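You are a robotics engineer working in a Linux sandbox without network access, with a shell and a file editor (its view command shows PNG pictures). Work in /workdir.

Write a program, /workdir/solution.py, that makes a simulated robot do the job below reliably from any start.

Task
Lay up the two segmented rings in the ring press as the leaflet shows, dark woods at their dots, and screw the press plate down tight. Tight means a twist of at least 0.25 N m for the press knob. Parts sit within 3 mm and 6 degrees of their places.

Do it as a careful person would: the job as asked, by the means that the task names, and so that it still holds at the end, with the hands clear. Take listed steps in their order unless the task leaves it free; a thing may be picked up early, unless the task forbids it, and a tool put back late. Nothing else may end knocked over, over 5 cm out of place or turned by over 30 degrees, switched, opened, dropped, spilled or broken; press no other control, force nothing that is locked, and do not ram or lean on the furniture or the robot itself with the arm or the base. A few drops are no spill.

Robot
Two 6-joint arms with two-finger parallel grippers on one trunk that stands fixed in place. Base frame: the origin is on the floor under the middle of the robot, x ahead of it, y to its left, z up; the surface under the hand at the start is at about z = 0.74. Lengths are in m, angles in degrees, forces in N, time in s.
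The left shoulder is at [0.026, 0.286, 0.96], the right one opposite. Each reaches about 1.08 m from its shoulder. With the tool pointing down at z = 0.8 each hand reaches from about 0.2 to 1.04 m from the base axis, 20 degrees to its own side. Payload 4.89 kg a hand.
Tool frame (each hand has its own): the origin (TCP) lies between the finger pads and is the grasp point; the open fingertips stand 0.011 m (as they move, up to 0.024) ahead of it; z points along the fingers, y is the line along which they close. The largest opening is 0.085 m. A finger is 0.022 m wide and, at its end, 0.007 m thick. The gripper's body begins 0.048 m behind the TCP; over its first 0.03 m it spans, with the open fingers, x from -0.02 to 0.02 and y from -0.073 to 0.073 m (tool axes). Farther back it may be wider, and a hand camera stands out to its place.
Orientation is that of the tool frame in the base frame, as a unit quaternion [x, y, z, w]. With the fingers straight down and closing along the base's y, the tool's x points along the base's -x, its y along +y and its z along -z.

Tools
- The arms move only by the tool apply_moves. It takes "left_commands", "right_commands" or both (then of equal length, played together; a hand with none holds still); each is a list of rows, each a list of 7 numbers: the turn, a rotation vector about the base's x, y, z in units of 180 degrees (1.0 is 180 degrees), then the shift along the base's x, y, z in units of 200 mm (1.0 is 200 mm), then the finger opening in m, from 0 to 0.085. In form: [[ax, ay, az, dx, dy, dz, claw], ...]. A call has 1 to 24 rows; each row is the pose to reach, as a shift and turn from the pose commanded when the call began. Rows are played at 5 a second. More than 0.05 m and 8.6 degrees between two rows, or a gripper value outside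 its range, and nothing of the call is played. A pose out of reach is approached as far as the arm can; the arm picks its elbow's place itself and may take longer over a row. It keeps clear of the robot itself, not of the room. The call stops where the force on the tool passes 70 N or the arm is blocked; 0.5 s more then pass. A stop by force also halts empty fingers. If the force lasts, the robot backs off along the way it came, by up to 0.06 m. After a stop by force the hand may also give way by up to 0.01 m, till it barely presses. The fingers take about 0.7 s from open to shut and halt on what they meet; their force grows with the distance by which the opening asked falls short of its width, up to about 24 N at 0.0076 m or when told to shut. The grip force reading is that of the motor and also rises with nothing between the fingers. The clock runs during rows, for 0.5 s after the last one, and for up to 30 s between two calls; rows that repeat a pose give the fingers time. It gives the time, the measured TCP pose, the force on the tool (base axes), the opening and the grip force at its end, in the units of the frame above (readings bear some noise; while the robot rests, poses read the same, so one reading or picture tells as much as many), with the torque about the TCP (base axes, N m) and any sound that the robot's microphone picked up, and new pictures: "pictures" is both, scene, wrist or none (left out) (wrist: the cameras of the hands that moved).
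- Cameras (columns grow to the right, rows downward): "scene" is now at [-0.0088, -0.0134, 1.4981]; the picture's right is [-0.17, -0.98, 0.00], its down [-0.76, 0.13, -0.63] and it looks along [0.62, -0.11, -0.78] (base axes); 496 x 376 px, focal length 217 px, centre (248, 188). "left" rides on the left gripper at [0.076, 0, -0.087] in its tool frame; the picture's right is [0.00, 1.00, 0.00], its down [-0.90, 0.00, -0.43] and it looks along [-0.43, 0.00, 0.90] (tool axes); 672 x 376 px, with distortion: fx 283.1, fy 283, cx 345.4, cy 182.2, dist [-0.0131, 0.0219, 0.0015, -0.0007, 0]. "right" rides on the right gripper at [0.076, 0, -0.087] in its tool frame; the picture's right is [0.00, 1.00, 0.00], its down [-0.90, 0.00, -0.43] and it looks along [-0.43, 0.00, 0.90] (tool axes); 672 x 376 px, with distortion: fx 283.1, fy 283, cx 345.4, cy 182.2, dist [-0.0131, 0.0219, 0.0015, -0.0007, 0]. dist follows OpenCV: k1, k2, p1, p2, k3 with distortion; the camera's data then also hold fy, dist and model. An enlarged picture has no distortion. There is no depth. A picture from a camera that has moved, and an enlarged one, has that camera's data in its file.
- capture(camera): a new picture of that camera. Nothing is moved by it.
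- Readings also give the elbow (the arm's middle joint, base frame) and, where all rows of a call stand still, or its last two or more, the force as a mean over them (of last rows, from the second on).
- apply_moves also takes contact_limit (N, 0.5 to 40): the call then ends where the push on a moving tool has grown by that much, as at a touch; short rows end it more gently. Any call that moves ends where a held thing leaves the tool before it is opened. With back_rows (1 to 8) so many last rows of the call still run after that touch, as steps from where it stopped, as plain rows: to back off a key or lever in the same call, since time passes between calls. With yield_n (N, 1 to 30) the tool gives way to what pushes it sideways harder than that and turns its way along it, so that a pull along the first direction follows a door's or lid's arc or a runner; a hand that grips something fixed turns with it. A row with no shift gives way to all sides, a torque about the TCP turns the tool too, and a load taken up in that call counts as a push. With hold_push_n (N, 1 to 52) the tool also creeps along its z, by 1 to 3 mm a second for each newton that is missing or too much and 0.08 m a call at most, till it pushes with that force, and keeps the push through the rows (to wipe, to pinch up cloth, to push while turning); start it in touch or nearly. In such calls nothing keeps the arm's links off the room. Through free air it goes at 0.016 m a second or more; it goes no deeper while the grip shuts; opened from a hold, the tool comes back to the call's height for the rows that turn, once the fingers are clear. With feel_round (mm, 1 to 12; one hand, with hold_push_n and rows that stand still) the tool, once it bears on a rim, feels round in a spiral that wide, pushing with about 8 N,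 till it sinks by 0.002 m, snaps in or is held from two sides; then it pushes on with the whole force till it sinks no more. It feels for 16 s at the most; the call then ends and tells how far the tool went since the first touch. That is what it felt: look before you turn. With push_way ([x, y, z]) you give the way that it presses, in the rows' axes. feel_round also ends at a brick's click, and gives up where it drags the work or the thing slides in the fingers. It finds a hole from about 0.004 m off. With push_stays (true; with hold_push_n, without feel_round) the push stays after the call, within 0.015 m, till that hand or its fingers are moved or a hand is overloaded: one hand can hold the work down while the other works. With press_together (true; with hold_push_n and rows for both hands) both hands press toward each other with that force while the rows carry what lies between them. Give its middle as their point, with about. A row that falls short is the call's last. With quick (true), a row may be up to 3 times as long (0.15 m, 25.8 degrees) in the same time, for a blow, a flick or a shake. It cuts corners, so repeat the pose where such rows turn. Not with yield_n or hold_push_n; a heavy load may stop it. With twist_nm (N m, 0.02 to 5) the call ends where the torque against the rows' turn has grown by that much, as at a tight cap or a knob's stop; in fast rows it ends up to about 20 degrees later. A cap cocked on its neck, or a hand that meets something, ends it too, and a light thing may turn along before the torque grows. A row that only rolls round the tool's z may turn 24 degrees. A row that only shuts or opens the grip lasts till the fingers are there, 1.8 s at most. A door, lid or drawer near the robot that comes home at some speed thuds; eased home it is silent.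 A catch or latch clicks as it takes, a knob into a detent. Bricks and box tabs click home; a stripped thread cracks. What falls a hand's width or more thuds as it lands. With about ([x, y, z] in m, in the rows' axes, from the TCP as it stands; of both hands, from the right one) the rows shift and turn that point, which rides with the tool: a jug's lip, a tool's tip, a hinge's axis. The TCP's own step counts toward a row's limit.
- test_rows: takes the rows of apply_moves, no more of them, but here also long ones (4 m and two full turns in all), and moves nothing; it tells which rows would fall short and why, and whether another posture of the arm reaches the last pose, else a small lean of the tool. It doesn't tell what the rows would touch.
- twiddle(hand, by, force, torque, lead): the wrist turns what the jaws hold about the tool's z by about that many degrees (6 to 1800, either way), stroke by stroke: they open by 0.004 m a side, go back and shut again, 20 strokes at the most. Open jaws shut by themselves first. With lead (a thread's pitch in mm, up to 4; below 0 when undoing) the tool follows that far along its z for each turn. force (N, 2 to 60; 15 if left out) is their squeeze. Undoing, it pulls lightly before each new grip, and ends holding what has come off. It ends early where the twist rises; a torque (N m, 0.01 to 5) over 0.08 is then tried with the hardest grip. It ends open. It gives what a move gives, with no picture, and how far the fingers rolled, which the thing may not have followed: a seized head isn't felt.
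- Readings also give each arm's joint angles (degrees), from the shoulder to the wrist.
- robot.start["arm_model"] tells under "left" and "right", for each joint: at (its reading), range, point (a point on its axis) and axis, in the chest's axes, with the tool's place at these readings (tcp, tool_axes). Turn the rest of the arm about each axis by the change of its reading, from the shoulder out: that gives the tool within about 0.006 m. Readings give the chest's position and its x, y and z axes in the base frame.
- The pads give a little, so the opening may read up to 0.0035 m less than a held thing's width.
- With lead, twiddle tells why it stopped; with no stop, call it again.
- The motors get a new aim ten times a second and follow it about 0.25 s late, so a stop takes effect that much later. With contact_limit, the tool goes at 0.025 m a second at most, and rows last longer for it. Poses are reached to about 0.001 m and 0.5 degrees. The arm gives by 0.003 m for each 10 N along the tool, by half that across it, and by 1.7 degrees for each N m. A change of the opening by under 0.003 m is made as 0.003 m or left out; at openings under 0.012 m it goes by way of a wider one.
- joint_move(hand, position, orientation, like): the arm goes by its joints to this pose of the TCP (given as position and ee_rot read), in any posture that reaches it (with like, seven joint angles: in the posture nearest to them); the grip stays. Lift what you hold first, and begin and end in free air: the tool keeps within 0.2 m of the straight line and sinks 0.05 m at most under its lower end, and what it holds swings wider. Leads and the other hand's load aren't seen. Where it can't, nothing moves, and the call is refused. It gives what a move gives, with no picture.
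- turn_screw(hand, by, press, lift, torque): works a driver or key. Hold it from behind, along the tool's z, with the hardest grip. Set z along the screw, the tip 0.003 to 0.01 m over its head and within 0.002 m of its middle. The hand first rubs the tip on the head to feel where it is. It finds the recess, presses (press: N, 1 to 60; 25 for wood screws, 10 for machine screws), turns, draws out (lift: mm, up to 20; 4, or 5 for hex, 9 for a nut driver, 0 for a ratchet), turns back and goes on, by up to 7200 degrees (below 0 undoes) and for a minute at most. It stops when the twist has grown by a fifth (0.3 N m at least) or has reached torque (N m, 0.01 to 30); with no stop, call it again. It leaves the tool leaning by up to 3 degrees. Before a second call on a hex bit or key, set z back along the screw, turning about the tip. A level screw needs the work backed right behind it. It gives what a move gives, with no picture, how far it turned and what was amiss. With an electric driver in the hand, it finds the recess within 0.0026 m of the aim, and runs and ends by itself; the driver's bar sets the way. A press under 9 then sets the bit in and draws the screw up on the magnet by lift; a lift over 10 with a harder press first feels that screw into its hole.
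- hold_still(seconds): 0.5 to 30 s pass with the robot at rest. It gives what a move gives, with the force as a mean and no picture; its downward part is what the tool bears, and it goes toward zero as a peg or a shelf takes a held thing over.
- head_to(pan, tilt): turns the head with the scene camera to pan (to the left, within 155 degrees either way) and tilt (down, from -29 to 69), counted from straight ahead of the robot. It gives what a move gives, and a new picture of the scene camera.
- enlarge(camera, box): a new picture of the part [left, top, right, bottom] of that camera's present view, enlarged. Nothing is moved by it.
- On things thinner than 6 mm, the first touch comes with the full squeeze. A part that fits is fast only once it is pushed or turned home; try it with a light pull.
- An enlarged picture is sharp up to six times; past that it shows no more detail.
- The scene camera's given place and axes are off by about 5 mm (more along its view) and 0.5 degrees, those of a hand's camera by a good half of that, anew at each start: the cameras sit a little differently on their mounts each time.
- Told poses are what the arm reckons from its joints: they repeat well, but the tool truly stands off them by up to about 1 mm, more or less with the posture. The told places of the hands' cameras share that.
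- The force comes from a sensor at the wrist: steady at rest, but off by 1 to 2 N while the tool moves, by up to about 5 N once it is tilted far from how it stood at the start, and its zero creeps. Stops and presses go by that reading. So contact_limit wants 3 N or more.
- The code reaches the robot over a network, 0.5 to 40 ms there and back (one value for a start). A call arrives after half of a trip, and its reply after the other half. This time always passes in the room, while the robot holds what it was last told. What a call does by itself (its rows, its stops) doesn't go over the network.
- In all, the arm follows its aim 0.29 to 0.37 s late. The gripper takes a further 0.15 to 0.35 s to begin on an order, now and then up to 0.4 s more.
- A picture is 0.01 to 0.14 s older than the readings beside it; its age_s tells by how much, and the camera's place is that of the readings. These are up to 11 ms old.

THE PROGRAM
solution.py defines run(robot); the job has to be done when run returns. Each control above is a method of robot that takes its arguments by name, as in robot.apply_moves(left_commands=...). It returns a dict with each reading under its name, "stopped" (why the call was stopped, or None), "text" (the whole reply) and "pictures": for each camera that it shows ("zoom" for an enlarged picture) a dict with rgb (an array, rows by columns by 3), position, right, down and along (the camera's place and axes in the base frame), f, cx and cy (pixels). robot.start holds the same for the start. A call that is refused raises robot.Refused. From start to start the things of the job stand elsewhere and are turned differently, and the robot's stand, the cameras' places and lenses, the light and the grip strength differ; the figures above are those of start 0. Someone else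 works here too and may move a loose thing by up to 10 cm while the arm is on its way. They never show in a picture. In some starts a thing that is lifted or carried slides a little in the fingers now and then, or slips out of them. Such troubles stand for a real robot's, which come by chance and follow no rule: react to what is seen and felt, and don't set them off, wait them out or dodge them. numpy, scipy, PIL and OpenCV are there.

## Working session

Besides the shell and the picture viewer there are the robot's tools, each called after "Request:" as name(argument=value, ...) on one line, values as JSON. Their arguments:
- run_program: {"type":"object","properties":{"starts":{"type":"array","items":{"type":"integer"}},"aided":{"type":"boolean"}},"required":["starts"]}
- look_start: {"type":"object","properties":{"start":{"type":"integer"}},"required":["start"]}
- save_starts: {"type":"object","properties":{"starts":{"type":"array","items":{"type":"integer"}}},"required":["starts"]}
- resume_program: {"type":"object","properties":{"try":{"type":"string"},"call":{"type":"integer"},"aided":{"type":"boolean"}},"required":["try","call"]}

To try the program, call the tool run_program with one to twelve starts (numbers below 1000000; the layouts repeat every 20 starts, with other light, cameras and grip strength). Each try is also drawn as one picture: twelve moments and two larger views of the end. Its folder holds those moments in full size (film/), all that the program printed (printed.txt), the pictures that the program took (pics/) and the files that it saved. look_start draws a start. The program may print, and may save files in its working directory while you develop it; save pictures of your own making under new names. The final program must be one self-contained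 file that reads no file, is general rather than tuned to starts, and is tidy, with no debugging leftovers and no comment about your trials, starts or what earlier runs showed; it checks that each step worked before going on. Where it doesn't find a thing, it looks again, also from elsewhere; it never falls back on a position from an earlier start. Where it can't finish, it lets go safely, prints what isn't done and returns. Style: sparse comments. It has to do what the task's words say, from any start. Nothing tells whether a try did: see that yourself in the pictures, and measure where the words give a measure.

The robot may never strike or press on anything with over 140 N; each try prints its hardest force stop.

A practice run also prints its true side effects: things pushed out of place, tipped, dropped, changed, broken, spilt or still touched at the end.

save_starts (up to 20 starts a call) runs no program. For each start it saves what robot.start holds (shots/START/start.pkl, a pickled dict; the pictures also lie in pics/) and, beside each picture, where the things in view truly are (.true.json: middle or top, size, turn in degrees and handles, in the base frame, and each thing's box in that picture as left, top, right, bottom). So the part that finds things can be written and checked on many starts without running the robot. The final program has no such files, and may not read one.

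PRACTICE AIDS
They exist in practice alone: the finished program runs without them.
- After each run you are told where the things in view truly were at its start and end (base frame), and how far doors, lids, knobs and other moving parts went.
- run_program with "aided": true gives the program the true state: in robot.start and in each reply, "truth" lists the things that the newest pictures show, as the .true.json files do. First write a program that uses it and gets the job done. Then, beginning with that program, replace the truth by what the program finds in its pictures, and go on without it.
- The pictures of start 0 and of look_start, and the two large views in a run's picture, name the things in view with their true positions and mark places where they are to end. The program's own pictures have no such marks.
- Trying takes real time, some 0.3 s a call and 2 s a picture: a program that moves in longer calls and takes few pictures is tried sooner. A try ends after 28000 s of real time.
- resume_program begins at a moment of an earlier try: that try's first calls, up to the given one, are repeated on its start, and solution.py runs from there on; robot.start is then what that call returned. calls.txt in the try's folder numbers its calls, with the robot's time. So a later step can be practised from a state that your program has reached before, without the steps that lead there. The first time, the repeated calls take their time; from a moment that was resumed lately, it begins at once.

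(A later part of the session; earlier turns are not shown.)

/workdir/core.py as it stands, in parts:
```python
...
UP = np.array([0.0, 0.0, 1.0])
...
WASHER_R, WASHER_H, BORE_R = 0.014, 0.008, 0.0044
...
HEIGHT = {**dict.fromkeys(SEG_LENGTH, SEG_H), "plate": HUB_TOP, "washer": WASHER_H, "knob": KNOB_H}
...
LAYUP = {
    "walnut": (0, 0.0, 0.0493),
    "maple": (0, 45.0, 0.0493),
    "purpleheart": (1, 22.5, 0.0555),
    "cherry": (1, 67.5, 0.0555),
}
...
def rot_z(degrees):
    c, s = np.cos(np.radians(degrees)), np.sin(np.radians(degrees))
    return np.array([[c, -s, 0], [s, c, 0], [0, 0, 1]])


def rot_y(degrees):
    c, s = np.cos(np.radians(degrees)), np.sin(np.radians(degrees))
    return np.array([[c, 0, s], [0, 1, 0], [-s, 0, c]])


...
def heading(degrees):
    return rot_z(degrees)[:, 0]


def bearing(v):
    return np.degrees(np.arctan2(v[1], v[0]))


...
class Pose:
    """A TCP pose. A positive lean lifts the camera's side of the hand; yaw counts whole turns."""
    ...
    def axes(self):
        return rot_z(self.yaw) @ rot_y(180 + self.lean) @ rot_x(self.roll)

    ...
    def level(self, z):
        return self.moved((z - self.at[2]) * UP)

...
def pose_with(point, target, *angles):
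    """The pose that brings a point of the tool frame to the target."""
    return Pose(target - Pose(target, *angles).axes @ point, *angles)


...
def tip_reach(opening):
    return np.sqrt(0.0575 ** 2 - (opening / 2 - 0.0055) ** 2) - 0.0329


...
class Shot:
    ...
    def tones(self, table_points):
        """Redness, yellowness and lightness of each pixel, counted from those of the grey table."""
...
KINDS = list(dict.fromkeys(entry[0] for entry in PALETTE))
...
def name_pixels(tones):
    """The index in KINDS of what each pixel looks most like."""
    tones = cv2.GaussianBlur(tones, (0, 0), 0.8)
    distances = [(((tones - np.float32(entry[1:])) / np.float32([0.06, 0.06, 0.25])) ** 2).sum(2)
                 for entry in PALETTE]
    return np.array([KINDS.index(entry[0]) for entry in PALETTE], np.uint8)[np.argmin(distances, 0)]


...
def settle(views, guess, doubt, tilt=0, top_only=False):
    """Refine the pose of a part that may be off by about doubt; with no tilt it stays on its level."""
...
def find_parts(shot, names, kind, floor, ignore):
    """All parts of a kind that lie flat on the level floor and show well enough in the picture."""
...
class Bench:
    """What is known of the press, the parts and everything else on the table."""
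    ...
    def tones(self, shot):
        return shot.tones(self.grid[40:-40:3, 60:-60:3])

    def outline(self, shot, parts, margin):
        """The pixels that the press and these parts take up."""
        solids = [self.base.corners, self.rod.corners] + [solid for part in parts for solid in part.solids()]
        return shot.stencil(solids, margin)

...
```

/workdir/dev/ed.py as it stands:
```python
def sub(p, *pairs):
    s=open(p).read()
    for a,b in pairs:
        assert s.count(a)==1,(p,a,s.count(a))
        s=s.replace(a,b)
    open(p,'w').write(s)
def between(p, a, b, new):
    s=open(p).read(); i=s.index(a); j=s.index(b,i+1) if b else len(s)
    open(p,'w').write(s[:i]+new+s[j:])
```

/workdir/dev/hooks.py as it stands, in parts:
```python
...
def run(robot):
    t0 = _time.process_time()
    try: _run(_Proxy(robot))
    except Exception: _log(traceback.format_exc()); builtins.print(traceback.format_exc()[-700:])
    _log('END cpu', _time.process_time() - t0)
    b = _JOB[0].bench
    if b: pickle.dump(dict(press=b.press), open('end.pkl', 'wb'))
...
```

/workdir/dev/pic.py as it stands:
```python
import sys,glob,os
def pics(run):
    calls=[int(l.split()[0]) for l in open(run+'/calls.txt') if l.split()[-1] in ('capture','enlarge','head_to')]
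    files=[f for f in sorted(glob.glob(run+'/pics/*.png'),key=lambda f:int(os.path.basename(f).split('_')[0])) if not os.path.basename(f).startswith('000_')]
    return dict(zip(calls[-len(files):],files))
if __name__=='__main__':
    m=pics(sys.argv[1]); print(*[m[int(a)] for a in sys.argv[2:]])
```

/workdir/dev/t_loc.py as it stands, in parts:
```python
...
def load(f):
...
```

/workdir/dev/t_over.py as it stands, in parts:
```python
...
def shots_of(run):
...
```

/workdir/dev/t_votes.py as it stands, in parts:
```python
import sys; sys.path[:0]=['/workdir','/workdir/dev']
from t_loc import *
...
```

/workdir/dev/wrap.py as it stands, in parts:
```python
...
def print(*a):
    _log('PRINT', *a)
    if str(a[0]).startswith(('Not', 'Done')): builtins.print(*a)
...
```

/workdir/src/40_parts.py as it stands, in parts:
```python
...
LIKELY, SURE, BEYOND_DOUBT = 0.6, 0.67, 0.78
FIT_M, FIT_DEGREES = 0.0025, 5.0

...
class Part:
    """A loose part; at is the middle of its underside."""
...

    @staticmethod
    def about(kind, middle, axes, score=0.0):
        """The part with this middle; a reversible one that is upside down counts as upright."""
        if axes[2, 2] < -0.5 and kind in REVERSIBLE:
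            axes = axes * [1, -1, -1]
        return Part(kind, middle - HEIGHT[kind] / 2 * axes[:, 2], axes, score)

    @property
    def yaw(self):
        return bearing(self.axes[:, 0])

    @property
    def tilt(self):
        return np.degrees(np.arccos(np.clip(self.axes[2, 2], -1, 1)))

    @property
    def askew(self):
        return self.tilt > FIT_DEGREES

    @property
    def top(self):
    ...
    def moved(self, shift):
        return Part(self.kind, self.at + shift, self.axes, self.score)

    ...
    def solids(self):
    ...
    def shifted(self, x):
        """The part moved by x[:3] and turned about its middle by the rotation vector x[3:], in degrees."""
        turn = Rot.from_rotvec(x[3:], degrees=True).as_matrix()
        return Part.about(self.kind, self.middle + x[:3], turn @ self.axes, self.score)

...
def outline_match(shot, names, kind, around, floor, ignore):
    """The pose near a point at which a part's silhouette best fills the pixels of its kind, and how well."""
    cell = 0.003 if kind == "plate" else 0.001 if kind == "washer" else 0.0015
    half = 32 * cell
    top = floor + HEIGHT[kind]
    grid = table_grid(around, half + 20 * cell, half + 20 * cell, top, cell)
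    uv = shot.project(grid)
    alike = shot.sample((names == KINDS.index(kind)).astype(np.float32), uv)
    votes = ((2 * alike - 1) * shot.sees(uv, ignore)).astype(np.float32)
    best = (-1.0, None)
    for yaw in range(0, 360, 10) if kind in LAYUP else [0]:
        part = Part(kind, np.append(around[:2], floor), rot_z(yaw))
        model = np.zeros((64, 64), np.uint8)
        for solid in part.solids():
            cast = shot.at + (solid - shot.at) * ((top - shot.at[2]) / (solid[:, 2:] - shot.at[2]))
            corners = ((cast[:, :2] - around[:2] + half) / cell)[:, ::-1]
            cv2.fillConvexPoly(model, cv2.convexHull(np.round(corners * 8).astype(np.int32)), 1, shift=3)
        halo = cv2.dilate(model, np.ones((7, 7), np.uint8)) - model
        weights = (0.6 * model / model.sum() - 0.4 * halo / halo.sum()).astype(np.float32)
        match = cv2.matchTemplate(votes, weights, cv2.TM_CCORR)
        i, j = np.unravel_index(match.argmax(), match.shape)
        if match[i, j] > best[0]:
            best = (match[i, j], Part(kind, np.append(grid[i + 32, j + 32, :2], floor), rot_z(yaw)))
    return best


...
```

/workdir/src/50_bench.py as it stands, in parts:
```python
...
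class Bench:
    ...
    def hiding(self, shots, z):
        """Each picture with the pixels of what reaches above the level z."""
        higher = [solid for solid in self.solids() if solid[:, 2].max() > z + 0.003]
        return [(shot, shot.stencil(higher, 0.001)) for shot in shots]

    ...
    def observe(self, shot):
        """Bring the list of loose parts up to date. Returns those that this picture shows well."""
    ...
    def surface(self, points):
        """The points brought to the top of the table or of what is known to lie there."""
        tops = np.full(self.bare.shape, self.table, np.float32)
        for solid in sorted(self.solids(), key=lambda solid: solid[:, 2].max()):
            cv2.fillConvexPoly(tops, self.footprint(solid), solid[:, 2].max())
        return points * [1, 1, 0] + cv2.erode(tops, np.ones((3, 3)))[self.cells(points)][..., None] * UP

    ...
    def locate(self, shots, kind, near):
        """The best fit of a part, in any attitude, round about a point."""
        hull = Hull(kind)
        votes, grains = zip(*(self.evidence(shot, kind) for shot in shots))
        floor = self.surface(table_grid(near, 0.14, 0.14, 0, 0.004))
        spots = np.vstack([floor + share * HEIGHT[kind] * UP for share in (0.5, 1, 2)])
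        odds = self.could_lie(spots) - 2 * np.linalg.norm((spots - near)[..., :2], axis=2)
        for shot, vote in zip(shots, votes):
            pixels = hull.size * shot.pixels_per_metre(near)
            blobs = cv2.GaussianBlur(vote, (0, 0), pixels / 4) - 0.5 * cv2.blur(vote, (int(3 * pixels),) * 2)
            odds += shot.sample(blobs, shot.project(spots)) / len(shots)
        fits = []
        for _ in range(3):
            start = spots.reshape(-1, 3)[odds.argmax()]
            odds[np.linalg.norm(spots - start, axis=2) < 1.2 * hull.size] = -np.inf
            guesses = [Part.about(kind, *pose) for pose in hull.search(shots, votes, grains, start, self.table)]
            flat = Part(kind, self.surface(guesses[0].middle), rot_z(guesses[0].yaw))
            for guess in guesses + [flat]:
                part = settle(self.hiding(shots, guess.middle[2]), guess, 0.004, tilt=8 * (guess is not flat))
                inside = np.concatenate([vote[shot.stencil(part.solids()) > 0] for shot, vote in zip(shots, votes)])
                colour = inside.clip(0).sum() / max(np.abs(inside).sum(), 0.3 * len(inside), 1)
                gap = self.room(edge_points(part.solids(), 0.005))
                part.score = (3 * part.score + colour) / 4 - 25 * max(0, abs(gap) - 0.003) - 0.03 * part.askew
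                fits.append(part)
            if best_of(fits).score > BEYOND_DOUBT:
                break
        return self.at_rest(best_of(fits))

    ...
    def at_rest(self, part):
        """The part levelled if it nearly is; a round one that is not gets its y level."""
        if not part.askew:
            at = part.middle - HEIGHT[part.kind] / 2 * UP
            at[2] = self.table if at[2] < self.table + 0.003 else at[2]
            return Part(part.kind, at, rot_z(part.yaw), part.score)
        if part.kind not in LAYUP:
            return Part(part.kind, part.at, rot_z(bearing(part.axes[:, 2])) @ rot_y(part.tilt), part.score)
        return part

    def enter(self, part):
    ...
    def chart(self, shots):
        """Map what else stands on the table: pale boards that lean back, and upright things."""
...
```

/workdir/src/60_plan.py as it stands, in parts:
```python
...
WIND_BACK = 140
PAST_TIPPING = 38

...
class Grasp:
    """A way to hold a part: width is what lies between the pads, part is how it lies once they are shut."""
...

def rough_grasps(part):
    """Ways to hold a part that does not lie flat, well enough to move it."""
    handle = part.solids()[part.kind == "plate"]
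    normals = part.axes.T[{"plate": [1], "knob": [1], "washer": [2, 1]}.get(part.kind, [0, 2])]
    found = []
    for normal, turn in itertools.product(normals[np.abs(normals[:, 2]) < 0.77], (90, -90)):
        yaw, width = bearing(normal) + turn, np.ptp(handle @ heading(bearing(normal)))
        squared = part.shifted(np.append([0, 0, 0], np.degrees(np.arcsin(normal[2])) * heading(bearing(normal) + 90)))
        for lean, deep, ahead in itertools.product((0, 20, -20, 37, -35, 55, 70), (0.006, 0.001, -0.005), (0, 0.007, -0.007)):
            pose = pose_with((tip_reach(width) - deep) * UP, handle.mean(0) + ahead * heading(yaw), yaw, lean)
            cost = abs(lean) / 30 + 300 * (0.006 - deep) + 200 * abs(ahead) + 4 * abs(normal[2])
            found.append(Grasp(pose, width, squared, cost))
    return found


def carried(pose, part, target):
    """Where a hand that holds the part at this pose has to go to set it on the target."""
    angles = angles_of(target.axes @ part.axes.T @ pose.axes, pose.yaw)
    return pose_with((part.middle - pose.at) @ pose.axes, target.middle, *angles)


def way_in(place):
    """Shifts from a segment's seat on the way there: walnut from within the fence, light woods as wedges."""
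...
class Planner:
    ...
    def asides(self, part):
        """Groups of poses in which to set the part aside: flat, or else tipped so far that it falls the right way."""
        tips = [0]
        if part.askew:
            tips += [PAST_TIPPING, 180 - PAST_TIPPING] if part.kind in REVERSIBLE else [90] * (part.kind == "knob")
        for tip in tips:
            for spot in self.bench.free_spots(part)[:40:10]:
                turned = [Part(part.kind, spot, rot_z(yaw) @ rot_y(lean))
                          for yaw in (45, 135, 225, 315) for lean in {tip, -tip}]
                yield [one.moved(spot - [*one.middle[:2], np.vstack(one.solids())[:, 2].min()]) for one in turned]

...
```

View /tmp/a.png

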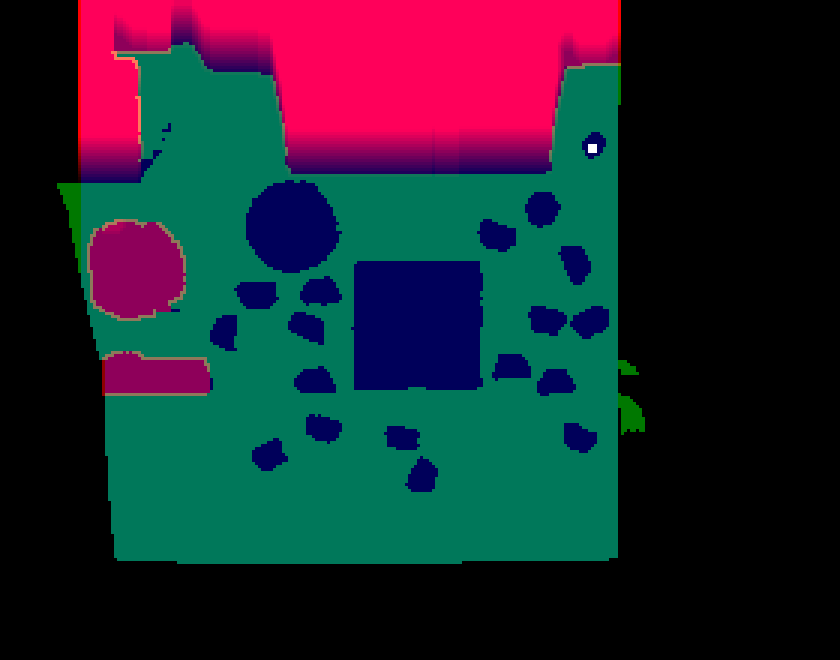

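```bash
cd /workdir && cat > /tmp/d4.py <<'E'
import sys; sys.path[:0]=['/workdir','/workdir/dev']
from t_over import *
d,shots=shots_of('runs/023_start16'); b=S.Bench(d['press'])
om=S.outline_match
def om2(shot,names,kind,around,floor,ignore):
    r=om(shot,names,kind,around,floor,ignore); print('   ',np.round(around,3),round(float(r[0]),2),round(S.settle([(shot,ignore)],r[1],0.004).score,2)); return r
S.outline_match=om2
ims=[]
for s in shots:
    if s.k in (8,28):
        n=S.name_pixels(b.tones(s)); print(s.k); S.find_parts(s,n,'washer',b.table,b.outline(s,[],0.002))
        im=s.rgb[:,:,::-1].astype(np.uint8).copy(); im[n==S.KINDS.index('washer')]=(0,255,0); ims.append(im)
cv2.imwrite('/tmp/a.png',np.hstack(ims))
E
python /tmp/d4.py
```

```text
8
    [ 1.029 -0.263  0.748] 0.3 0.58
28
    [ 1.018 -0.244  0.748] 0.5 0.89
```

View /tmp/a.png

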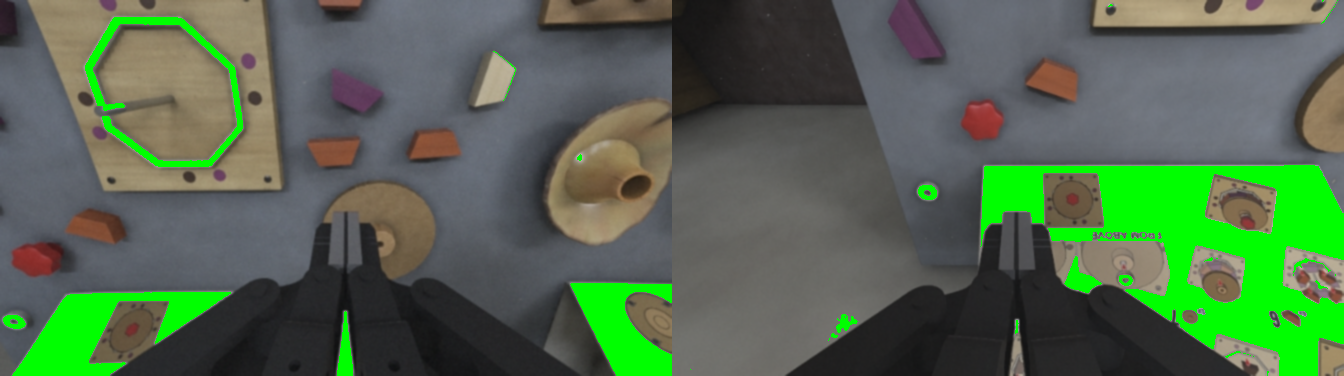

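```bash
cd /workdir && python - <<'E'
import sys; sys.path.insert(0,'dev')
from ed import *
sub('src/40_parts.py',('''        halo = cv2.dilate(model, np.ones((7, 7), np.uint8)) - model
''','''        halo = cv2.dilate(model, np.ones((7, 7), np.uint8)) - model
        if kind == "washer":
            radii = np.hypot(*(np.indices(model.shape) - 32)) * cell
            model = (radii > BORE_R + cell) & (radii < WASHER_R - cell)
'''))
sub('src/50_bench.py',('''            flat = Part(kind, self.surface(guesses[0].middle), rot_z(guesses[0].yaw))
            for guess in guesses + [flat]:
                part = settle(self.hiding(shots, guess.middle[2]), guess, 0.004, tilt=8 * (guess is not flat))
''','''            level = [Part(kind, self.surface(guesses[0].middle), rot_z(guesses[0].yaw))]
            level += [level[0].shifted([0, 0, 0, 180, 0, 0])] if kind == "knob" else []
            for guess in guesses + level:
                part = settle(self.hiding(shots, guess.middle[2]), guess, 0.004, tilt=8 * (guess not in level))
'''),
('''        """The part levelled if it nearly is; a round one that is not gets its y level."""
''','''        """The part levelled if it nearly is and put on the table if it nearly is; a tilted round one gets its y level."""
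'''),
('''            at = part.middle - HEIGHT[part.kind] / 2 * UP
            at[2] = self.table if at[2] < self.table + 0.003 else at[2]
            return Part(part.kind, at, rot_z(part.yaw), part.score)
        if part.kind not in LAYUP:
            return Part(part.kind, part.at, rot_z(bearing(part.axes[:, 2])) @ rot_y(part.tilt), part.score)
        return part
''','''            part = Part.about(part.kind, part.middle, rot_z(part.yaw), part.score)
        elif part.kind not in LAYUP and part.tilt < UPSIDE_DOWN:
            part = Part(part.kind, part.at, rot_z(bearing(part.axes[:, 2])) @ rot_y(part.tilt), part.score)
        return part.moved((self.table - part.bottom) * UP) if part.bottom < self.table + 0.003 else part
'''))
sub('src/40_parts.py',('''    @property
    def middle(self):''','''    @property
    def bottom(self):
        return np.vstack(self.solids())[:, 2].min()

    @property
    def middle(self):'''),("FIT_M, FIT_DEGREES = 0.0025, 5.0","FIT_M, FIT_DEGREES, UPSIDE_DOWN = 0.0025, 5.0, 165"))
between('src/60_plan.py','def rough_grasps(','def carried(','''def rough_grasps(part):
    """Ways to hold a part that does not lie flat, well enough to move it."""
    handle = part.solids()[part.kind == "plate"]
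    spins = (0, 60, 120) if part.tilt > UPSIDE_DOWN else (0,)
    sides = {"plate": [1], "knob": [1], "washer": [2, 1]}.get(part.kind, [0, 2])
    found = []
    for spin, side, turn in itertools.product(spins, sides, (90, -90)):
        spun = Part(part.kind, part.at, part.axes @ rot_z(spin))
        normal = spun.axes[:, side]
        if abs(normal[2]) > 0.77:
            continue
        yaw, width = bearing(normal) + turn, np.ptp(handle @ heading(bearing(normal)))
        squared = spun.shifted(np.append([0, 0, 0], np.degrees(np.arcsin(normal[2])) * heading(bearing(normal) + 90)))
        for lean, deep, ahead in itertools.product((0, 20, -20, 42, -35, 55, 70), (0.006, 0.001, -0.005), (0, 0.007, -0.007)):
            tips = handle.mean(0) + ahead * heading(yaw) + deep * Pose(UP, yaw, lean).axes[:, 2]
            rise = max(0, part.bottom + 0.0018 + 0.011 * np.sin(np.radians(abs(lean))) - tips[2])
            cost = abs(lean) / 30 + 300 * (0.006 - deep + rise) + 200 * abs(ahead) + 4 * abs(normal[2])
            found.append(Grasp(pose_with(tip_reach(width) * UP, tips + rise * UP, yaw, lean), width, squared, cost))
    return found


''')
sub('src/60_plan.py',('''else [90] * (part.kind == "knob")''','''else [KNOB_ON_RIM] * (part.kind == "knob")'''),("PAST_TIPPING = 38","PAST_TIPPING, KNOB_ON_RIM = 38, 98"),
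("np.vstack(one.solids())[:, 2].min()]","one.bottom]"))
E
./mk.sh; cat > /tmp/d5.py <<'E'
import sys; sys.path[:0]=['/workdir','/workdir/dev']
from t_over import *
def one(run):
    d,shots=shots_of(run); b=S.Bench(d['press'])
    for s in shots: b.observe(s)
    b.chart(shots); return run[5:]+f' {len(b.loose)} '+' '.join(f'{p.kind[:3]}{p.score:.2f}' for p in sorted(b.loose,key=lambda p:p.score) if p.score<0.75 or p.kind=='washer')
from multiprocessing import Pool
cv2.setNumThreads(0)
print('\n'.join(Pool(2).map(one,sys.argv[1:])))
E
OMP_NUM_THREADS=1 python /tmp/d5.py runs/016_* runs/019_* runs/021_* runs/022_* runs/023_*; cat > /tmp/d6.py <<'E'
import sys,glob; sys.path[:0]=['/workdir','/workdir/dev']
from t_loc import *
for f in ['runs/023_start16/locate_0702.pkl','runs/023_start16/locate_0708.pkl','runs/023_start17/locate_0530.pkl','runs/023_start20/locate_0430.pkl']:
    b,shots,kind,near,t=load(f); r=b.locate(shots,kind,near); print(f[5:],kind,r.middle*1000,round(r.tilt),round(r.score,2))
E
python /tmp/d6.py; ls runs/023_start{16,17,20}/state_* | grep -E '06[89]|051|041'
```

```text
016_start1 19 was0.89
016_start10 19 che0.75 was0.95
016_start2 19 wal0.72 map0.73 wal0.74 was0.95
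016_start3 19 was0.90
016_start4 19 was0.90
016_start6 19 che0.72 was0.90
016_start7 19 was0.90
016_start9 19 map0.75 was0.88
019_start11 19 wal0.70 was1.00
019_start12 19 pla0.75 was0.92
019_start13 19 pur0.69 che0.75 was0.91
019_start3 19 was0.91
021_start10 19 was0.93
021_start14 19 was0.90
021_start15 19 was0.90
021_start3 19 was0.92
022_start16 19 was0.94
022_start17 19 pur0.74 was0.90
022_start18 19 was0.88
022_start19 19 was0.91
023_start16 19 pur0.72 was0.93
023_start17 19 pur0.73 was0.89
023_start18 19 was0.92
023_start20 19 was0.92
023_start16/locate_0702.pkl knob [ 881.3 -130.   753.3] 0 0.7
023_start16/locate_0708.pkl knob [ 880.7 -130.1  753.5] 179 0.86
023_start17/locate_0530.pkl knob [437.5 114.2 753. ] 180 0.89
023_start20/locate_0430.pkl knob [ 799.1 -301.3  753.1] 180 0.86
runs/023_start16/state_0419.pkl
runs/023_start16/state_0687.pkl
runs/023_start17/state_0411.pkl
runs/023_start17/state_0515.pkl
runs/023_start20/state_0416.pkl
```

```bash
cd /workdir && ls && cat mk.sh && wc -l src/*.py && ls runs | tail -20
```

```text
core.py
dev
mk.sh
pics
runs
shots
solution.py
src
start0
#!/bin/bash
cd /workdir; cat src/*.py > core.py; cat core.py dev/wrap.py dev/hooks.py "$@" > solution.py; python -c "import ast;ast.parse(open('solution.py').read())"
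   87 src/10_head.py
  203 src/20_arm.py
  221 src/30_shot.py
  314 src/40_parts.py
  240 src/50_bench.py
  215 src/60_plan.py
  442 src/70_job.py
 1722 total
016_start9
017_start10
018_start10
019_start11
019_start12
019_start13
019_start3
020_start10
021_start10
021_start14
021_start15
021_start3
022_start16
022_start17
022_start18
022_start19
023_start16
023_start17
023_start18
023_start20
```

```bash
cd /workdir && cat src/10_head.py src/20_arm.py src/30_shot.py
```

```text
"""Lay up two segmented rings in the ring press and screw the press plate down."""
import itertools
from contextlib import suppress
from dataclasses import dataclass, field
from functools import cached_property, lru_cache

import cv2
import numpy as np
from scipy.optimize import least_squares, linear_sum_assignment
from scipy.spatial import ConvexHull, distance
from scipy.spatial.transform import Rotation as Rot

UP = np.array([0.0, 0.0, 1.0])
TABLE_GUESS = 0.74

# Sizes of the press and the parts, in m.
BASE_HALF, BASE_H = 0.100, 0.018
FENCE_IN, FENCE_TOP_IN, FENCE_OUT, FENCE_H = 0.063, 0.0644, 0.070, 0.006
DOT_R, BROWN_DOT_AT, PURPLE_DOT_AT = 0.007, 0.0833, 0.0883
ROD_R, ROD_H, PITCH_MM = 0.004, 0.087, 1.25
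SEG_W, SEG_H = 0.026, 0.020
SEG_LENGTH = {"walnut": 0.051, "maple": 0.051, "purpleheart": 0.056, "cherry": 0.056}
PLATE_R, PLATE_H, HUB_R, HUB_TOP = 0.070, 0.012, 0.018, 0.030
WASHER_R, WASHER_H, BORE_R = 0.014, 0.008, 0.0044
KNOB_R, KNOB_LOBE, KNOB_ACROSS, KNOB_H = 0.021, 0.0018, 0.0415, 0.0265
NECK_R, NECK_H = 0.011, 0.0155
HEIGHT = {**dict.fromkeys(SEG_LENGTH, SEG_H), "plate": HUB_TOP, "washer": WASHER_H, "knob": KNOB_H}

# wood: (ring, angle of its first place from a brown dot, radius of a segment's middle)
LAYUP = {
    "walnut": (0, 0.0, 0.0493),
    "maple": (0, 45.0, 0.0493),
    "purpleheart": (1, 22.5, 0.0555),
    "cherry": (1, 67.5, 0.0555),
}


class Setback(Exception):
    """A step did not work, but may be tried again."""


class Trouble(Exception):
    """The job cannot go on."""


def rot_z(degrees):
    c, s = np.cos(np.radians(degrees)), np.sin(np.radians(degrees))
    return np.array([[c, -s, 0], [s, c, 0], [0, 0, 1]])


def rot_y(degrees):
    c, s = np.cos(np.radians(degrees)), np.sin(np.radians(degrees))
    return np.array([[c, 0, s], [0, 1, 0], [-s, 0, c]])


def rot_x(degrees):
    c, s = np.cos(np.radians(degrees)), np.sin(np.radians(degrees))
    return np.array([[1, 0, 0], [0, c, -s], [0, s, c]])


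def heading(degrees):
    return rot_z(degrees)[:, 0]


def bearing(v):
    return np.degrees(np.arctan2(v[1], v[0]))


def wrap(degrees, period=360.0):
    return (degrees + period / 2) % period - period / 2


def flat_distance(a, b):
    return np.hypot(a[0] - b[0], a[1] - b[1])


def ring_of(radius, count, start=0.0):
    a = np.radians(start) + np.arange(count) * 2 * np.pi / count
    return np.c_[radius * np.cos(a), radius * np.sin(a), np.zeros(count)]


def box(x, y, z):
    return np.array(list(itertools.product(x, y, z)))


def prism(outline, low, high):
    return np.vstack([outline + low * UP, outline + high * UP])

# ---------------------------------------------------------------- hands

LENS = np.array([0.076, 0.0, -0.087])
LENS_TILT = 25.6
WIDE = 0.085
BALL = np.vstack([ring_of(1, 16), ring_of(0.87, 12) - 0.5 * UP, ring_of(0.5, 8) - 0.87 * UP, [-UP]])


@dataclass(frozen=True)
class Pose:
    """A TCP pose. A positive lean lifts the camera's side of the hand; yaw counts whole turns."""
    at: np.ndarray
    yaw: float = 0.0
    lean: float = 0.0
    roll: float = 0.0

    @cached_property
    def axes(self):
        return rot_z(self.yaw) @ rot_y(180 + self.lean) @ rot_x(self.roll)

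    @property
    def angles(self):
        return np.array([self.yaw, self.lean, self.roll])

    def moved(self, shift=0.0, yaw=0.0):
        return Pose(self.at + shift, self.yaw + yaw, self.lean, self.roll)

    def level(self, z):
        return self.moved((z - self.at[2]) * UP)

    def backed(self, by):
        """The pose as far up as it gets without a move across the pads."""
        up = UP - self.axes[2, 1] * self.axes[:, 1]
        return self.moved(by * up / np.linalg.norm(up))

    def toward(self, other, share):
        return Pose(self.at + share * (other.at - self.at), *(self.angles + share * (other.angles - self.angles)))

    def steps_to(self, other, stride):
        yaw, lean, roll = np.abs(other.angles - self.angles)
        count = max(np.linalg.norm(other.at - self.at) / stride, np.hypot(yaw + roll, lean) / 8)
        count = int(np.ceil(count - 1e-6))
        return [self.toward(other, (i + 1) / count) for i in range(count)]


def pose_with(point, target, *angles):
    """The pose that brings a point of the tool frame to the target."""
    return Pose(target - Pose(target, *angles).axes @ point, *angles)


def angles_of(axes, near):
    """The yaw nearest to near, the lean and the roll of a hand with these axes."""
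    yaw = near + wrap(bearing(-axes[:, 0]) - near)
    lean = np.degrees(np.arcsin(np.clip(axes[2, 0], -1, 1)))
    return yaw, lean, bearing((axes[:, 1] @ Pose(UP, yaw, lean).axes)[1:])


def looking_at(point, away, yaw, lean, aside=0.0):
    """The pose from which the hand's camera has a point just above the fingers, or so many degrees aside."""
    sight = rot_y(8 - LENS_TILT) @ [0, np.sin(np.radians(aside)), np.cos(np.radians(aside))]
    return pose_with(LENS + away * sight, point, yaw, lean)


def tip_reach(opening):
    return np.sqrt(0.0575 ** 2 - (opening / 2 - 0.0055) ** 2) - 0.0329


def finger_solids(opening):
    """Convex pieces of both fingers and the palm, as corners in the tool frame."""
    h, tip = opening / 2, tip_reach(opening)
    one = [
        box((-0.011, 0.011), (h, h + 0.0075), (tip - 0.038, tip)),
        box((-0.0075, 0.0075), (h, h + 0.0135), (tip - 0.040, tip - 0.006)),
        box((-0.0145, 0.0145), (h + 0.001, h + 0.033), (tip - 0.058, tip - 0.040)),
        np.vstack([box((-0.0135, 0.0135), (h + 0.019, h + 0.033), [tip - 0.052]),
                   box((-0.0135, 0.0135), (0.045, 0.071), [-0.085])]),
        np.vstack([box((-0.0195, 0.0195), (h + 0.001, h + 0.016), [tip - 0.046]),
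                   box((-0.0195, 0.0195), (0.005, 0.021), [-0.080])]),
    ]
    palm = np.vstack([box((-0.014, 0.014), (-0.020, 0.020), [-0.050]),
                      box((-0.014, 0.014), (-0.044, 0.044), [-0.085])])
    return one + [solid * [1, -1, 1] for solid in one] + [palm]


WRIST_SOLIDS = [
    prism(ring_of(0.043, 8), -0.200, -0.090),
    box((0.064, 0.103), (-0.030, 0.030), (-0.116, -0.077)),
    box((-0.057, -0.033), (-0.015, 0.015), (-0.117, -0.074)),
]


def edge_points(solids, spacing):
    """Points along all lines between the corners of each solid."""
    points = [np.linspace(a, b, 2 + int(np.linalg.norm(a - b) / spacing))
              for solid in solids for a, b in itertools.combinations(solid, 2)]
    points = np.vstack(points)
    return points[np.unique(np.round(points / spacing * 2), axis=0, return_index=True)[1]]


@lru_cache(maxsize=None)
def hand_points(opening):
    return np.vstack([edge_points(finger_solids(opening), 0.005), edge_points(WRIST_SOLIDS, 0.015)])


class Arm:
    UPPER_AND_FORE, WRIST_ASIDE, WRIST_AHEAD, WRIST_TO_TCP = 0.817, 0.127, 0.100, 0.242

    def __init__(self, robot, side):
        start = robot.start
        self.robot, self.side = robot, side
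        self.sign = 1 if side == "left" else -1
        self.shoulder = np.add(start["chest position"], start["arm_model"][side]["point"][0])
        self.home = Pose(np.array([0.42, 0.45 * self.sign, 1.10]))
        self.mount = np.zeros(6)
        self.grip = WIDE
        self.read(start)
        self.aim_at, self.aim_axes = self.at, self.axes
        self.pose = self.measured()

    def read(self, reply):
        self.reply = reply
        self.at = np.array(reply[self.side + "_position"])
        self.axes = Rot.from_quat(reply[self.side + "_ee_rot"]).as_matrix()
        self.opening = reply[self.side + "_opening"]
        self.twist = reply[self.side + "_torque"][2]
        self.joints = reply[self.side + "_joint angles"]

    def measured(self):
        return Pose(self.at, *angles_of(self.axes, self.sign * (self.joints[6] - self.joints[0])))

    def wrist(self, pose):
        """The wrist's three corners from the hand back, and the bearing of the arm."""
        along = pose.axes[:, 2]
        first = pose.at - self.WRIST_TO_TCP * along
        out = max(flat_distance(first, self.shoulder), 0.2)
        swing = bearing(first - self.shoulder) + self.sign * np.degrees(np.arcsin(self.WRIST_ASIDE / out))
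        aside = heading(swing + 90)
        ahead = np.array([-along[2] * aside[1], along[2] * aside[0], along[0] * aside[1] - along[1] * aside[0]])
        second = first - self.WRIST_AHEAD * ahead / np.linalg.norm(ahead)
        return first, second, second + self.sign * self.WRIST_ASIDE * aside, swing

    def slack(self, pose):
        """How well the pose lies within the arm's reach and its wrist's range; below 0 it does not."""
        first, second, third, swing = self.wrist(pose)
        span = np.linalg.norm(third - self.shoulder)
        roll = -bearing((first - second) @ pose.axes * [-1, 1, 1])
        roll = pose.yaw - swing + wrap(roll - pose.yaw + swing)
        return min(self.UPPER_AND_FORE - 0.008 - span, span - 0.22, (171 - abs(roll)) * 0.003,
                   self.sign * pose.at[1] + 0.25)

    def unwound(self, pose):
        """The same pose with the whole turns that suit the wrist."""
        swing = self.wrist(pose)[3]
        return pose.moved(yaw=swing + wrap(pose.yaw - swing) - pose.yaw)

    def body(self, pose, opening):
        """Points on the hand and the wrist's housings."""
        first, second, third, _ = self.wrist(pose)
        knuckles = np.array([pose.at - 0.19 * pose.axes[:, 2], first, first + 0.2 * (first - second),
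                             second, (second + third) / 2, third])
        return np.vstack([hand_points(round(opening, 3)) @ pose.axes.T + pose.at,
                          (knuckles[:, None] + 0.056 * BALL).reshape(-1, 3)])

    def go(self, *poses, grip=None, stride=0.04, settle=0, **options):
        """Play a path through the poses. Returns whether it ran to its end."""
        if grip is not None:
            self.grip = min(grip, WIDE)
        path = []
        for start, end in zip((self.pose,) + poses, poses):
            path += start.steps_to(end, stride)
        path = path or [self.pose]
        path += path[-1:] * settle
        for first in range(0, len(path), 20):
            if not self.play(path[first:first + 20], options):
                return False
        return True

    def play(self, path, options):
        rows = [[*Rot.from_matrix(pose.axes @ self.aim_axes.T).as_rotvec() / np.pi,
                 *(pose.at - self.aim_at) / 0.2, self.grip] for pose in path]
        commands = {self.side + "_commands": np.array(rows).tolist()}
        self.read(self.robot.apply_moves(**commands, **options))
        end = path[-1]
        miss = Rot.from_matrix(self.axes @ end.axes.T)
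        arrived = np.linalg.norm(self.at - end.at) < 0.004 and np.degrees(miss.magnitude()) < 2
        if self.reply["stopped"] or not arrived:
            self.resync()
            return False
        # The commanded pose is not reported, so its estimate is drawn gently to the readings.
        self.pose = end
        self.aim_at = end.at + 0.2 * (self.at - end.at)
        self.aim_axes = Rot.from_rotvec(0.2 * miss.as_rotvec()).as_matrix() @ end.axes
        return True

    def resync(self):
        self.aim_at, self.aim_axes, self.pose = self.at, self.axes, self.measured()

    def shot(self):
        shot = Shot(self.robot.capture(camera=self.side)["pictures"][self.side], self.mount)
        shot.cover([self.at + solid @ self.axes.T for solid in finger_solids(self.opening)], 0.002)
        return shot


# ---------------------------------------------------------------- pictures

class Shot:
    """A picture with its camera; mount is the camera's error on its bracket (shift, turn)."""

    def __init__(self, picture, mount=np.zeros(6)):
        self.rgb = cv2.GaussianBlur(np.asarray(picture["rgb"], np.float32), (0, 0), 0.8)
        self.size = np.array(self.rgb.shape[1::-1])
        self.focal = np.array([picture["f"], picture.get("fy", picture["f"])])
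        self.centre = np.array([picture["cx"], picture["cy"]]) - 0.5
        self.distortion = picture.get("dist")
        self.told_at = np.array(picture["position"])
        self.told_axes = Rot.from_matrix(np.c_[picture["right"], picture["down"], picture["along"]]).as_matrix()
        self.covered = np.zeros(self.rgb.shape[:2], np.uint8)
        self.remount(mount)

    def remount(self, mount):
        self.at = self.told_at + self.told_axes @ mount[:3]
        self.axes = self.told_axes @ Rot.from_rotvec(mount[3:]).as_matrix()

    def project(self, points):
        local = (points - self.at) @ self.axes
        xy = np.clip(local[..., :2] / np.maximum(local[..., 2:], 0.01), -4, 4)
        if self.distortion is not None:
            k1, k2, p1, p2, k3 = self.distortion
            x, y = xy[..., 0], xy[..., 1]
            r = np.minimum(x * x + y * y, 2.5)
            gain = 1 + r * (k1 + r * (k2 + r * k3))
            xy = np.stack([x * gain + 2 * p1 * x * y + p2 * (r + 2 * x * x),
                           y * gain + 2 * p2 * x * y + p1 * (r + 2 * y * y)], -1)
        return xy * self.focal + self.centre

    def on_level(self, uv, z):
        """About where a pixel's ray meets the level z; the lens's distortion is left out."""
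        ray = self.axes @ np.append((uv - self.centre) / self.focal, 1)
        return self.at + ray * (z - self.at[2]) / min(ray[2], -0.05)

    def pixels_per_metre(self, point):
        return self.focal[0] / max((point - self.at) @ self.axes[:, 2], 0.02)

    def stencil(self, solids, margin=0.0):
        mask = np.zeros_like(self.covered)
        for solid in solids:
            hull = cv2.convexHull(np.round(self.project(solid) * 8).astype(np.int32))
            cv2.fillConvexPoly(mask, hull, 1, shift=3)
            if margin:
                width = int(2 * margin * self.pixels_per_metre(solid.mean(0))) + 1
                cv2.polylines(mask, [hull], True, 1, width, shift=3)
        return mask

    def cover(self, solids, margin):
        self.covered |= self.stencil(solids, margin)

    @staticmethod
    def sample(image, uv):
        flat = uv.reshape(-1, uv.shape[-2], 2).astype(np.float32)
        values = cv2.remap(image, flat[..., 0], flat[..., 1], cv2.INTER_LINEAR, borderMode=cv2.BORDER_REPLICATE)
        return values.reshape(uv.shape[:-1] + image.shape[2:])

    def sees(self, uv, mask=None):
        inside = ((uv > 2) & (uv < self.size - 3)).all(-1)
        covered = self.covered if mask is None else self.covered | mask
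        return inside & (self.sample(covered, uv) == 0)

    def tones(self, table_points):
        """Redness, yellowness and lightness of each pixel, counted from those of the grey table."""
        log = np.log(self.rgb + 4)
        tones = np.dstack([log[..., 0] - log[..., 1], log[..., 1] - log[..., 2], log.mean(2)])
        uv = self.project(table_points)
        seen = self.sample(tones, uv)[self.sees(uv)]
        grey = np.array([0.01, 0.03, np.median(tones[..., 2])])
        for spread in (0.16, 0.10, 0.06):
            near = seen[np.linalg.norm(seen[:, :2] - grey[:2], axis=1) < spread]
            if len(near) > 10:
                grey = np.median(near, 0)
        return tones - grey.astype(np.float32)

    def grain(self):
        """The cosine and sine of twice the angle of each pixel's gradient, fading where that is weak."""
        down, right = np.gradient(np.sqrt(self.rgb), axis=(0, 1))
        xx, yy, xy = ((a * b).sum(2) for a, b in ((right, right), (down, down), (right, down)))
        return np.dstack([xx - yy, 2 * xy]) / (xx + yy + 0.2 ** 2)[..., None]

    def nearest_edges(self, uv, normals, reach):
        """Offsets along the normals to the clearest edges within reach pixels, and their contrast."""
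        along = np.arange(-reach - 1.5, reach + 1.51, 0.5)
        profile = self.sample(np.sqrt(self.rgb), uv[:, None] + normals[:, None] * along[:, None])
        contrast = np.linalg.norm(profile[:, 4:] - profile[:, :-4], axis=2)
        along = along[2:-2]
        middle = contrast[:, 1:-1]
        peaks = (middle >= contrast[:, :-2]) & (middle >= contrast[:, 2:])
        best = (peaks * np.sqrt(middle) * np.exp(-(along[1:-1] / reach) ** 2)).argmax(1)
        rows = np.arange(len(uv))
        before, top, after = (contrast[rows, best + k] for k in range(3))
        fine = np.clip(0.5 * (before - after) / (before - 2 * top + after - 1e-6), -1, 1)
        return along[best + 1] + 0.5 * fine, top * peaks[rows, best]


def table_grid(middle, half_x, half_y, z, cell):
    x, y = np.meshgrid(np.arange(-half_x, half_x, cell), np.arange(-half_y, half_y, cell), indexing="ij")
    return np.dstack([x + middle[0], y + middle[1], np.full_like(x, z)])


def circle_edges(middle, radius, count=20):
    """Edges are arrays of points, each with a second point a little way along the edge."""
    return np.stack([ring_of(radius, count), ring_of(radius, count, 1.0)], 1) + middle


def line_edges(a, b, count=8):
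    shares = np.linspace(0.1, 0.9, count)[:, None, None] + np.array([[0.0], [0.01]])
    return a + shares * (b - a)


def fit_edges(views, start, spread, reaches):
    """Fit parameters so that model edges fall on picture edges.

    views: (shot, mask, edges) each, with edges(parameters) giving the model's edges for that shot.
    spread: how far each parameter may be expected from its start. reaches: search widths in pixels.
    Returns the parameters and, for each view, which edge points were seen and which were met.
    """
    start, spread = np.array(start, float), np.array(spread, float)
    x = start.copy()
    for reach in reaches:
        slopes, gaps, weights, report = [], [], [], []
        for shot, mask, edges in views:
            trials = [shot.project(edges(x + nudge)[:, 0]) for nudge in np.diag(spread * 1e-2)]
            ends = shot.project(edges(x))
            uv, tangents = ends[:, 0], ends[:, 1] - ends[:, 0]
            normals = tangents[:, ::-1] * [1, -1] / (np.linalg.norm(tangents, axis=1, keepdims=True) + 1e-9)
            gap, contrast = shot.nearest_edges(uv, normals, reach)
            seen = shot.sees(uv, mask)
            slopes.append(np.array([((t - uv) * normals).sum(1) * 1e2 for t in trials]).T)
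            gaps.append(gap)
            weights.append(seen * np.clip((contrast - 0.12) / 0.6, 0, 1))
            report.append((seen, seen & (contrast > 0.2) & (np.abs(gap) < 1.0)))
        slope, gap, weight = np.vstack(slopes), np.concatenate(gaps), np.concatenate(weights)
        step = np.zeros(len(x))
        for softness in (0.6, 0.3, 0.15, 0.15):
            w = weight / (1 + ((gap - slope @ step) / max(0.4, softness * reach)) ** 2)
            step = np.linalg.solve(slope.T @ (slope * w[:, None]) + np.eye(len(x)),
                                   slope.T @ (w * gap) - (x - start) / spread)
        x += step * spread
    return x, report


# ---------------------------------------------------------------- the press

def octagon(apothem, yaw):
    return ring_of(apothem / np.cos(np.pi / 8), 8, yaw + 22.5)


def press_edges(x):
    """Edges of the dots and the fence; x is the middle of the base's top and the angle of a brown dot."""
    middle, yaw = x[:3], x[3]
    dots = np.vstack([ring_of(BROWN_DOT_AT, 4, yaw), ring_of(PURPLE_DOT_AT, 4, yaw + 22.5)]) + middle
    edges = [circle_edges(dot, DOT_R, 16) for dot in dots]
    for apothem in (FENCE_OUT, FENCE_TOP_IN):
        corners = octagon(apothem, yaw) + middle + FENCE_H * UP
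        edges += [line_edges(corners[i - 1], corners[i], 6) for i in range(8)]
    return np.vstack(edges)


def spot_press(shot):
    """The best match of the empty press in a picture: its score and pose."""
    cell, z = 0.0025, TABLE_GUESS + BASE_H
    grid = table_grid((0.68, 0.0), 0.45, 0.55, z, cell)
    uv = shot.project(grid)
    tones = shot.sample(shot.tones(grid[::6, ::6]), uv) * shot.sees(uv)[..., None]
    wood = (np.clip(tones[..., 1], -0.2, 0.35) * (tones[..., 2] > -0.35)).astype(np.float32)
    patch = table_grid((0, 0), 0.115, 0.115, 0.0, cell)
    best = (-1.0, None)
    for yaw in range(-45, 45, 3):
        local = patch @ rot_z(yaw)
        model = (np.abs(local).max(2) < BASE_HALF).astype(np.float32)
        apothem = (local @ ring_of(1, 8).T).max(2)
        model[(apothem > FENCE_IN) & (apothem < FENCE_OUT)] = 0.3
        for dot in np.vstack([ring_of(BROWN_DOT_AT, 4), ring_of(PURPLE_DOT_AT, 4, 22.5)]):
            model[np.linalg.norm(local - dot, axis=2) < DOT_R] = -0.3
        match = cv2.matchTemplate(wood, model, cv2.TM_CCOEFF_NORMED)
        match *= cv2.matchTemplate(wood, model, cv2.TM_CCOEFF) > 0.1 * model.var() * model.size
        i, j = np.unravel_index(match.argmax(), match.shape)
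        if match[i, j] > best[0]:
            best = (match[i, j], np.append(grid[i, j] - patch[0, 0], yaw))
    return best


def fit_press(shot, guess, spread, reaches, mask=None):
    """The press's pose as this picture shows it, and the share of its visible edges that were met."""
    pose, [(seen, met)] = fit_edges([(shot, mask, press_edges)], guess, spread, reaches)
    return pose, met.sum() / max(seen.sum(), 40)


def calibrate(close, far):
    """The press's pose and the camera's mounting error, from pictures at different turns and places of the hand."""
    sightings = []
    for shot in close:
        pose, score = fit_press(shot, spot_press(shot)[1], [0.01, 0.01, 0.005, 3], (10, 7, 5, 4, 3, 2, 2))
        if score > 0.7:
            sightings.append((shot, pose, shot.project(press_edges(pose)[::8, 0])))
    if len(sightings) < 3:
        return None, None, 0.0

    def edges_for(shot):
        def edges(x):
            shot.remount(x[4:])
            return press_edges(x[:4])
        return edges

    def misfit(x):
        gaps = [shot.project(edges_for(shot)(x)[::8, 0]) - uv for shot, _, uv in sightings]
        return np.append(gaps, x[4:] / spread[4:])

    spread = np.array([0.01, 0.01, 0.003, 3] + [0.003] * 3 + [0.005] * 3)
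    x = least_squares(misfit, np.append(sightings[0][1], np.zeros(6)), x_scale=spread, loss="soft_l1").x
    for shots in (close, close + far):
        x, report = fit_edges([(shot, None, edges_for(shot)) for shot in shots], x, spread, (4, 3, 2, 2))
    for shot in close + far:
        shot.remount(x[4:])
    seen, met = (sum(entry[k].sum() for entry in report[:len(close)]) for k in (0, 1))
    return x[:4], x[4:], met / max(seen, 200)
```

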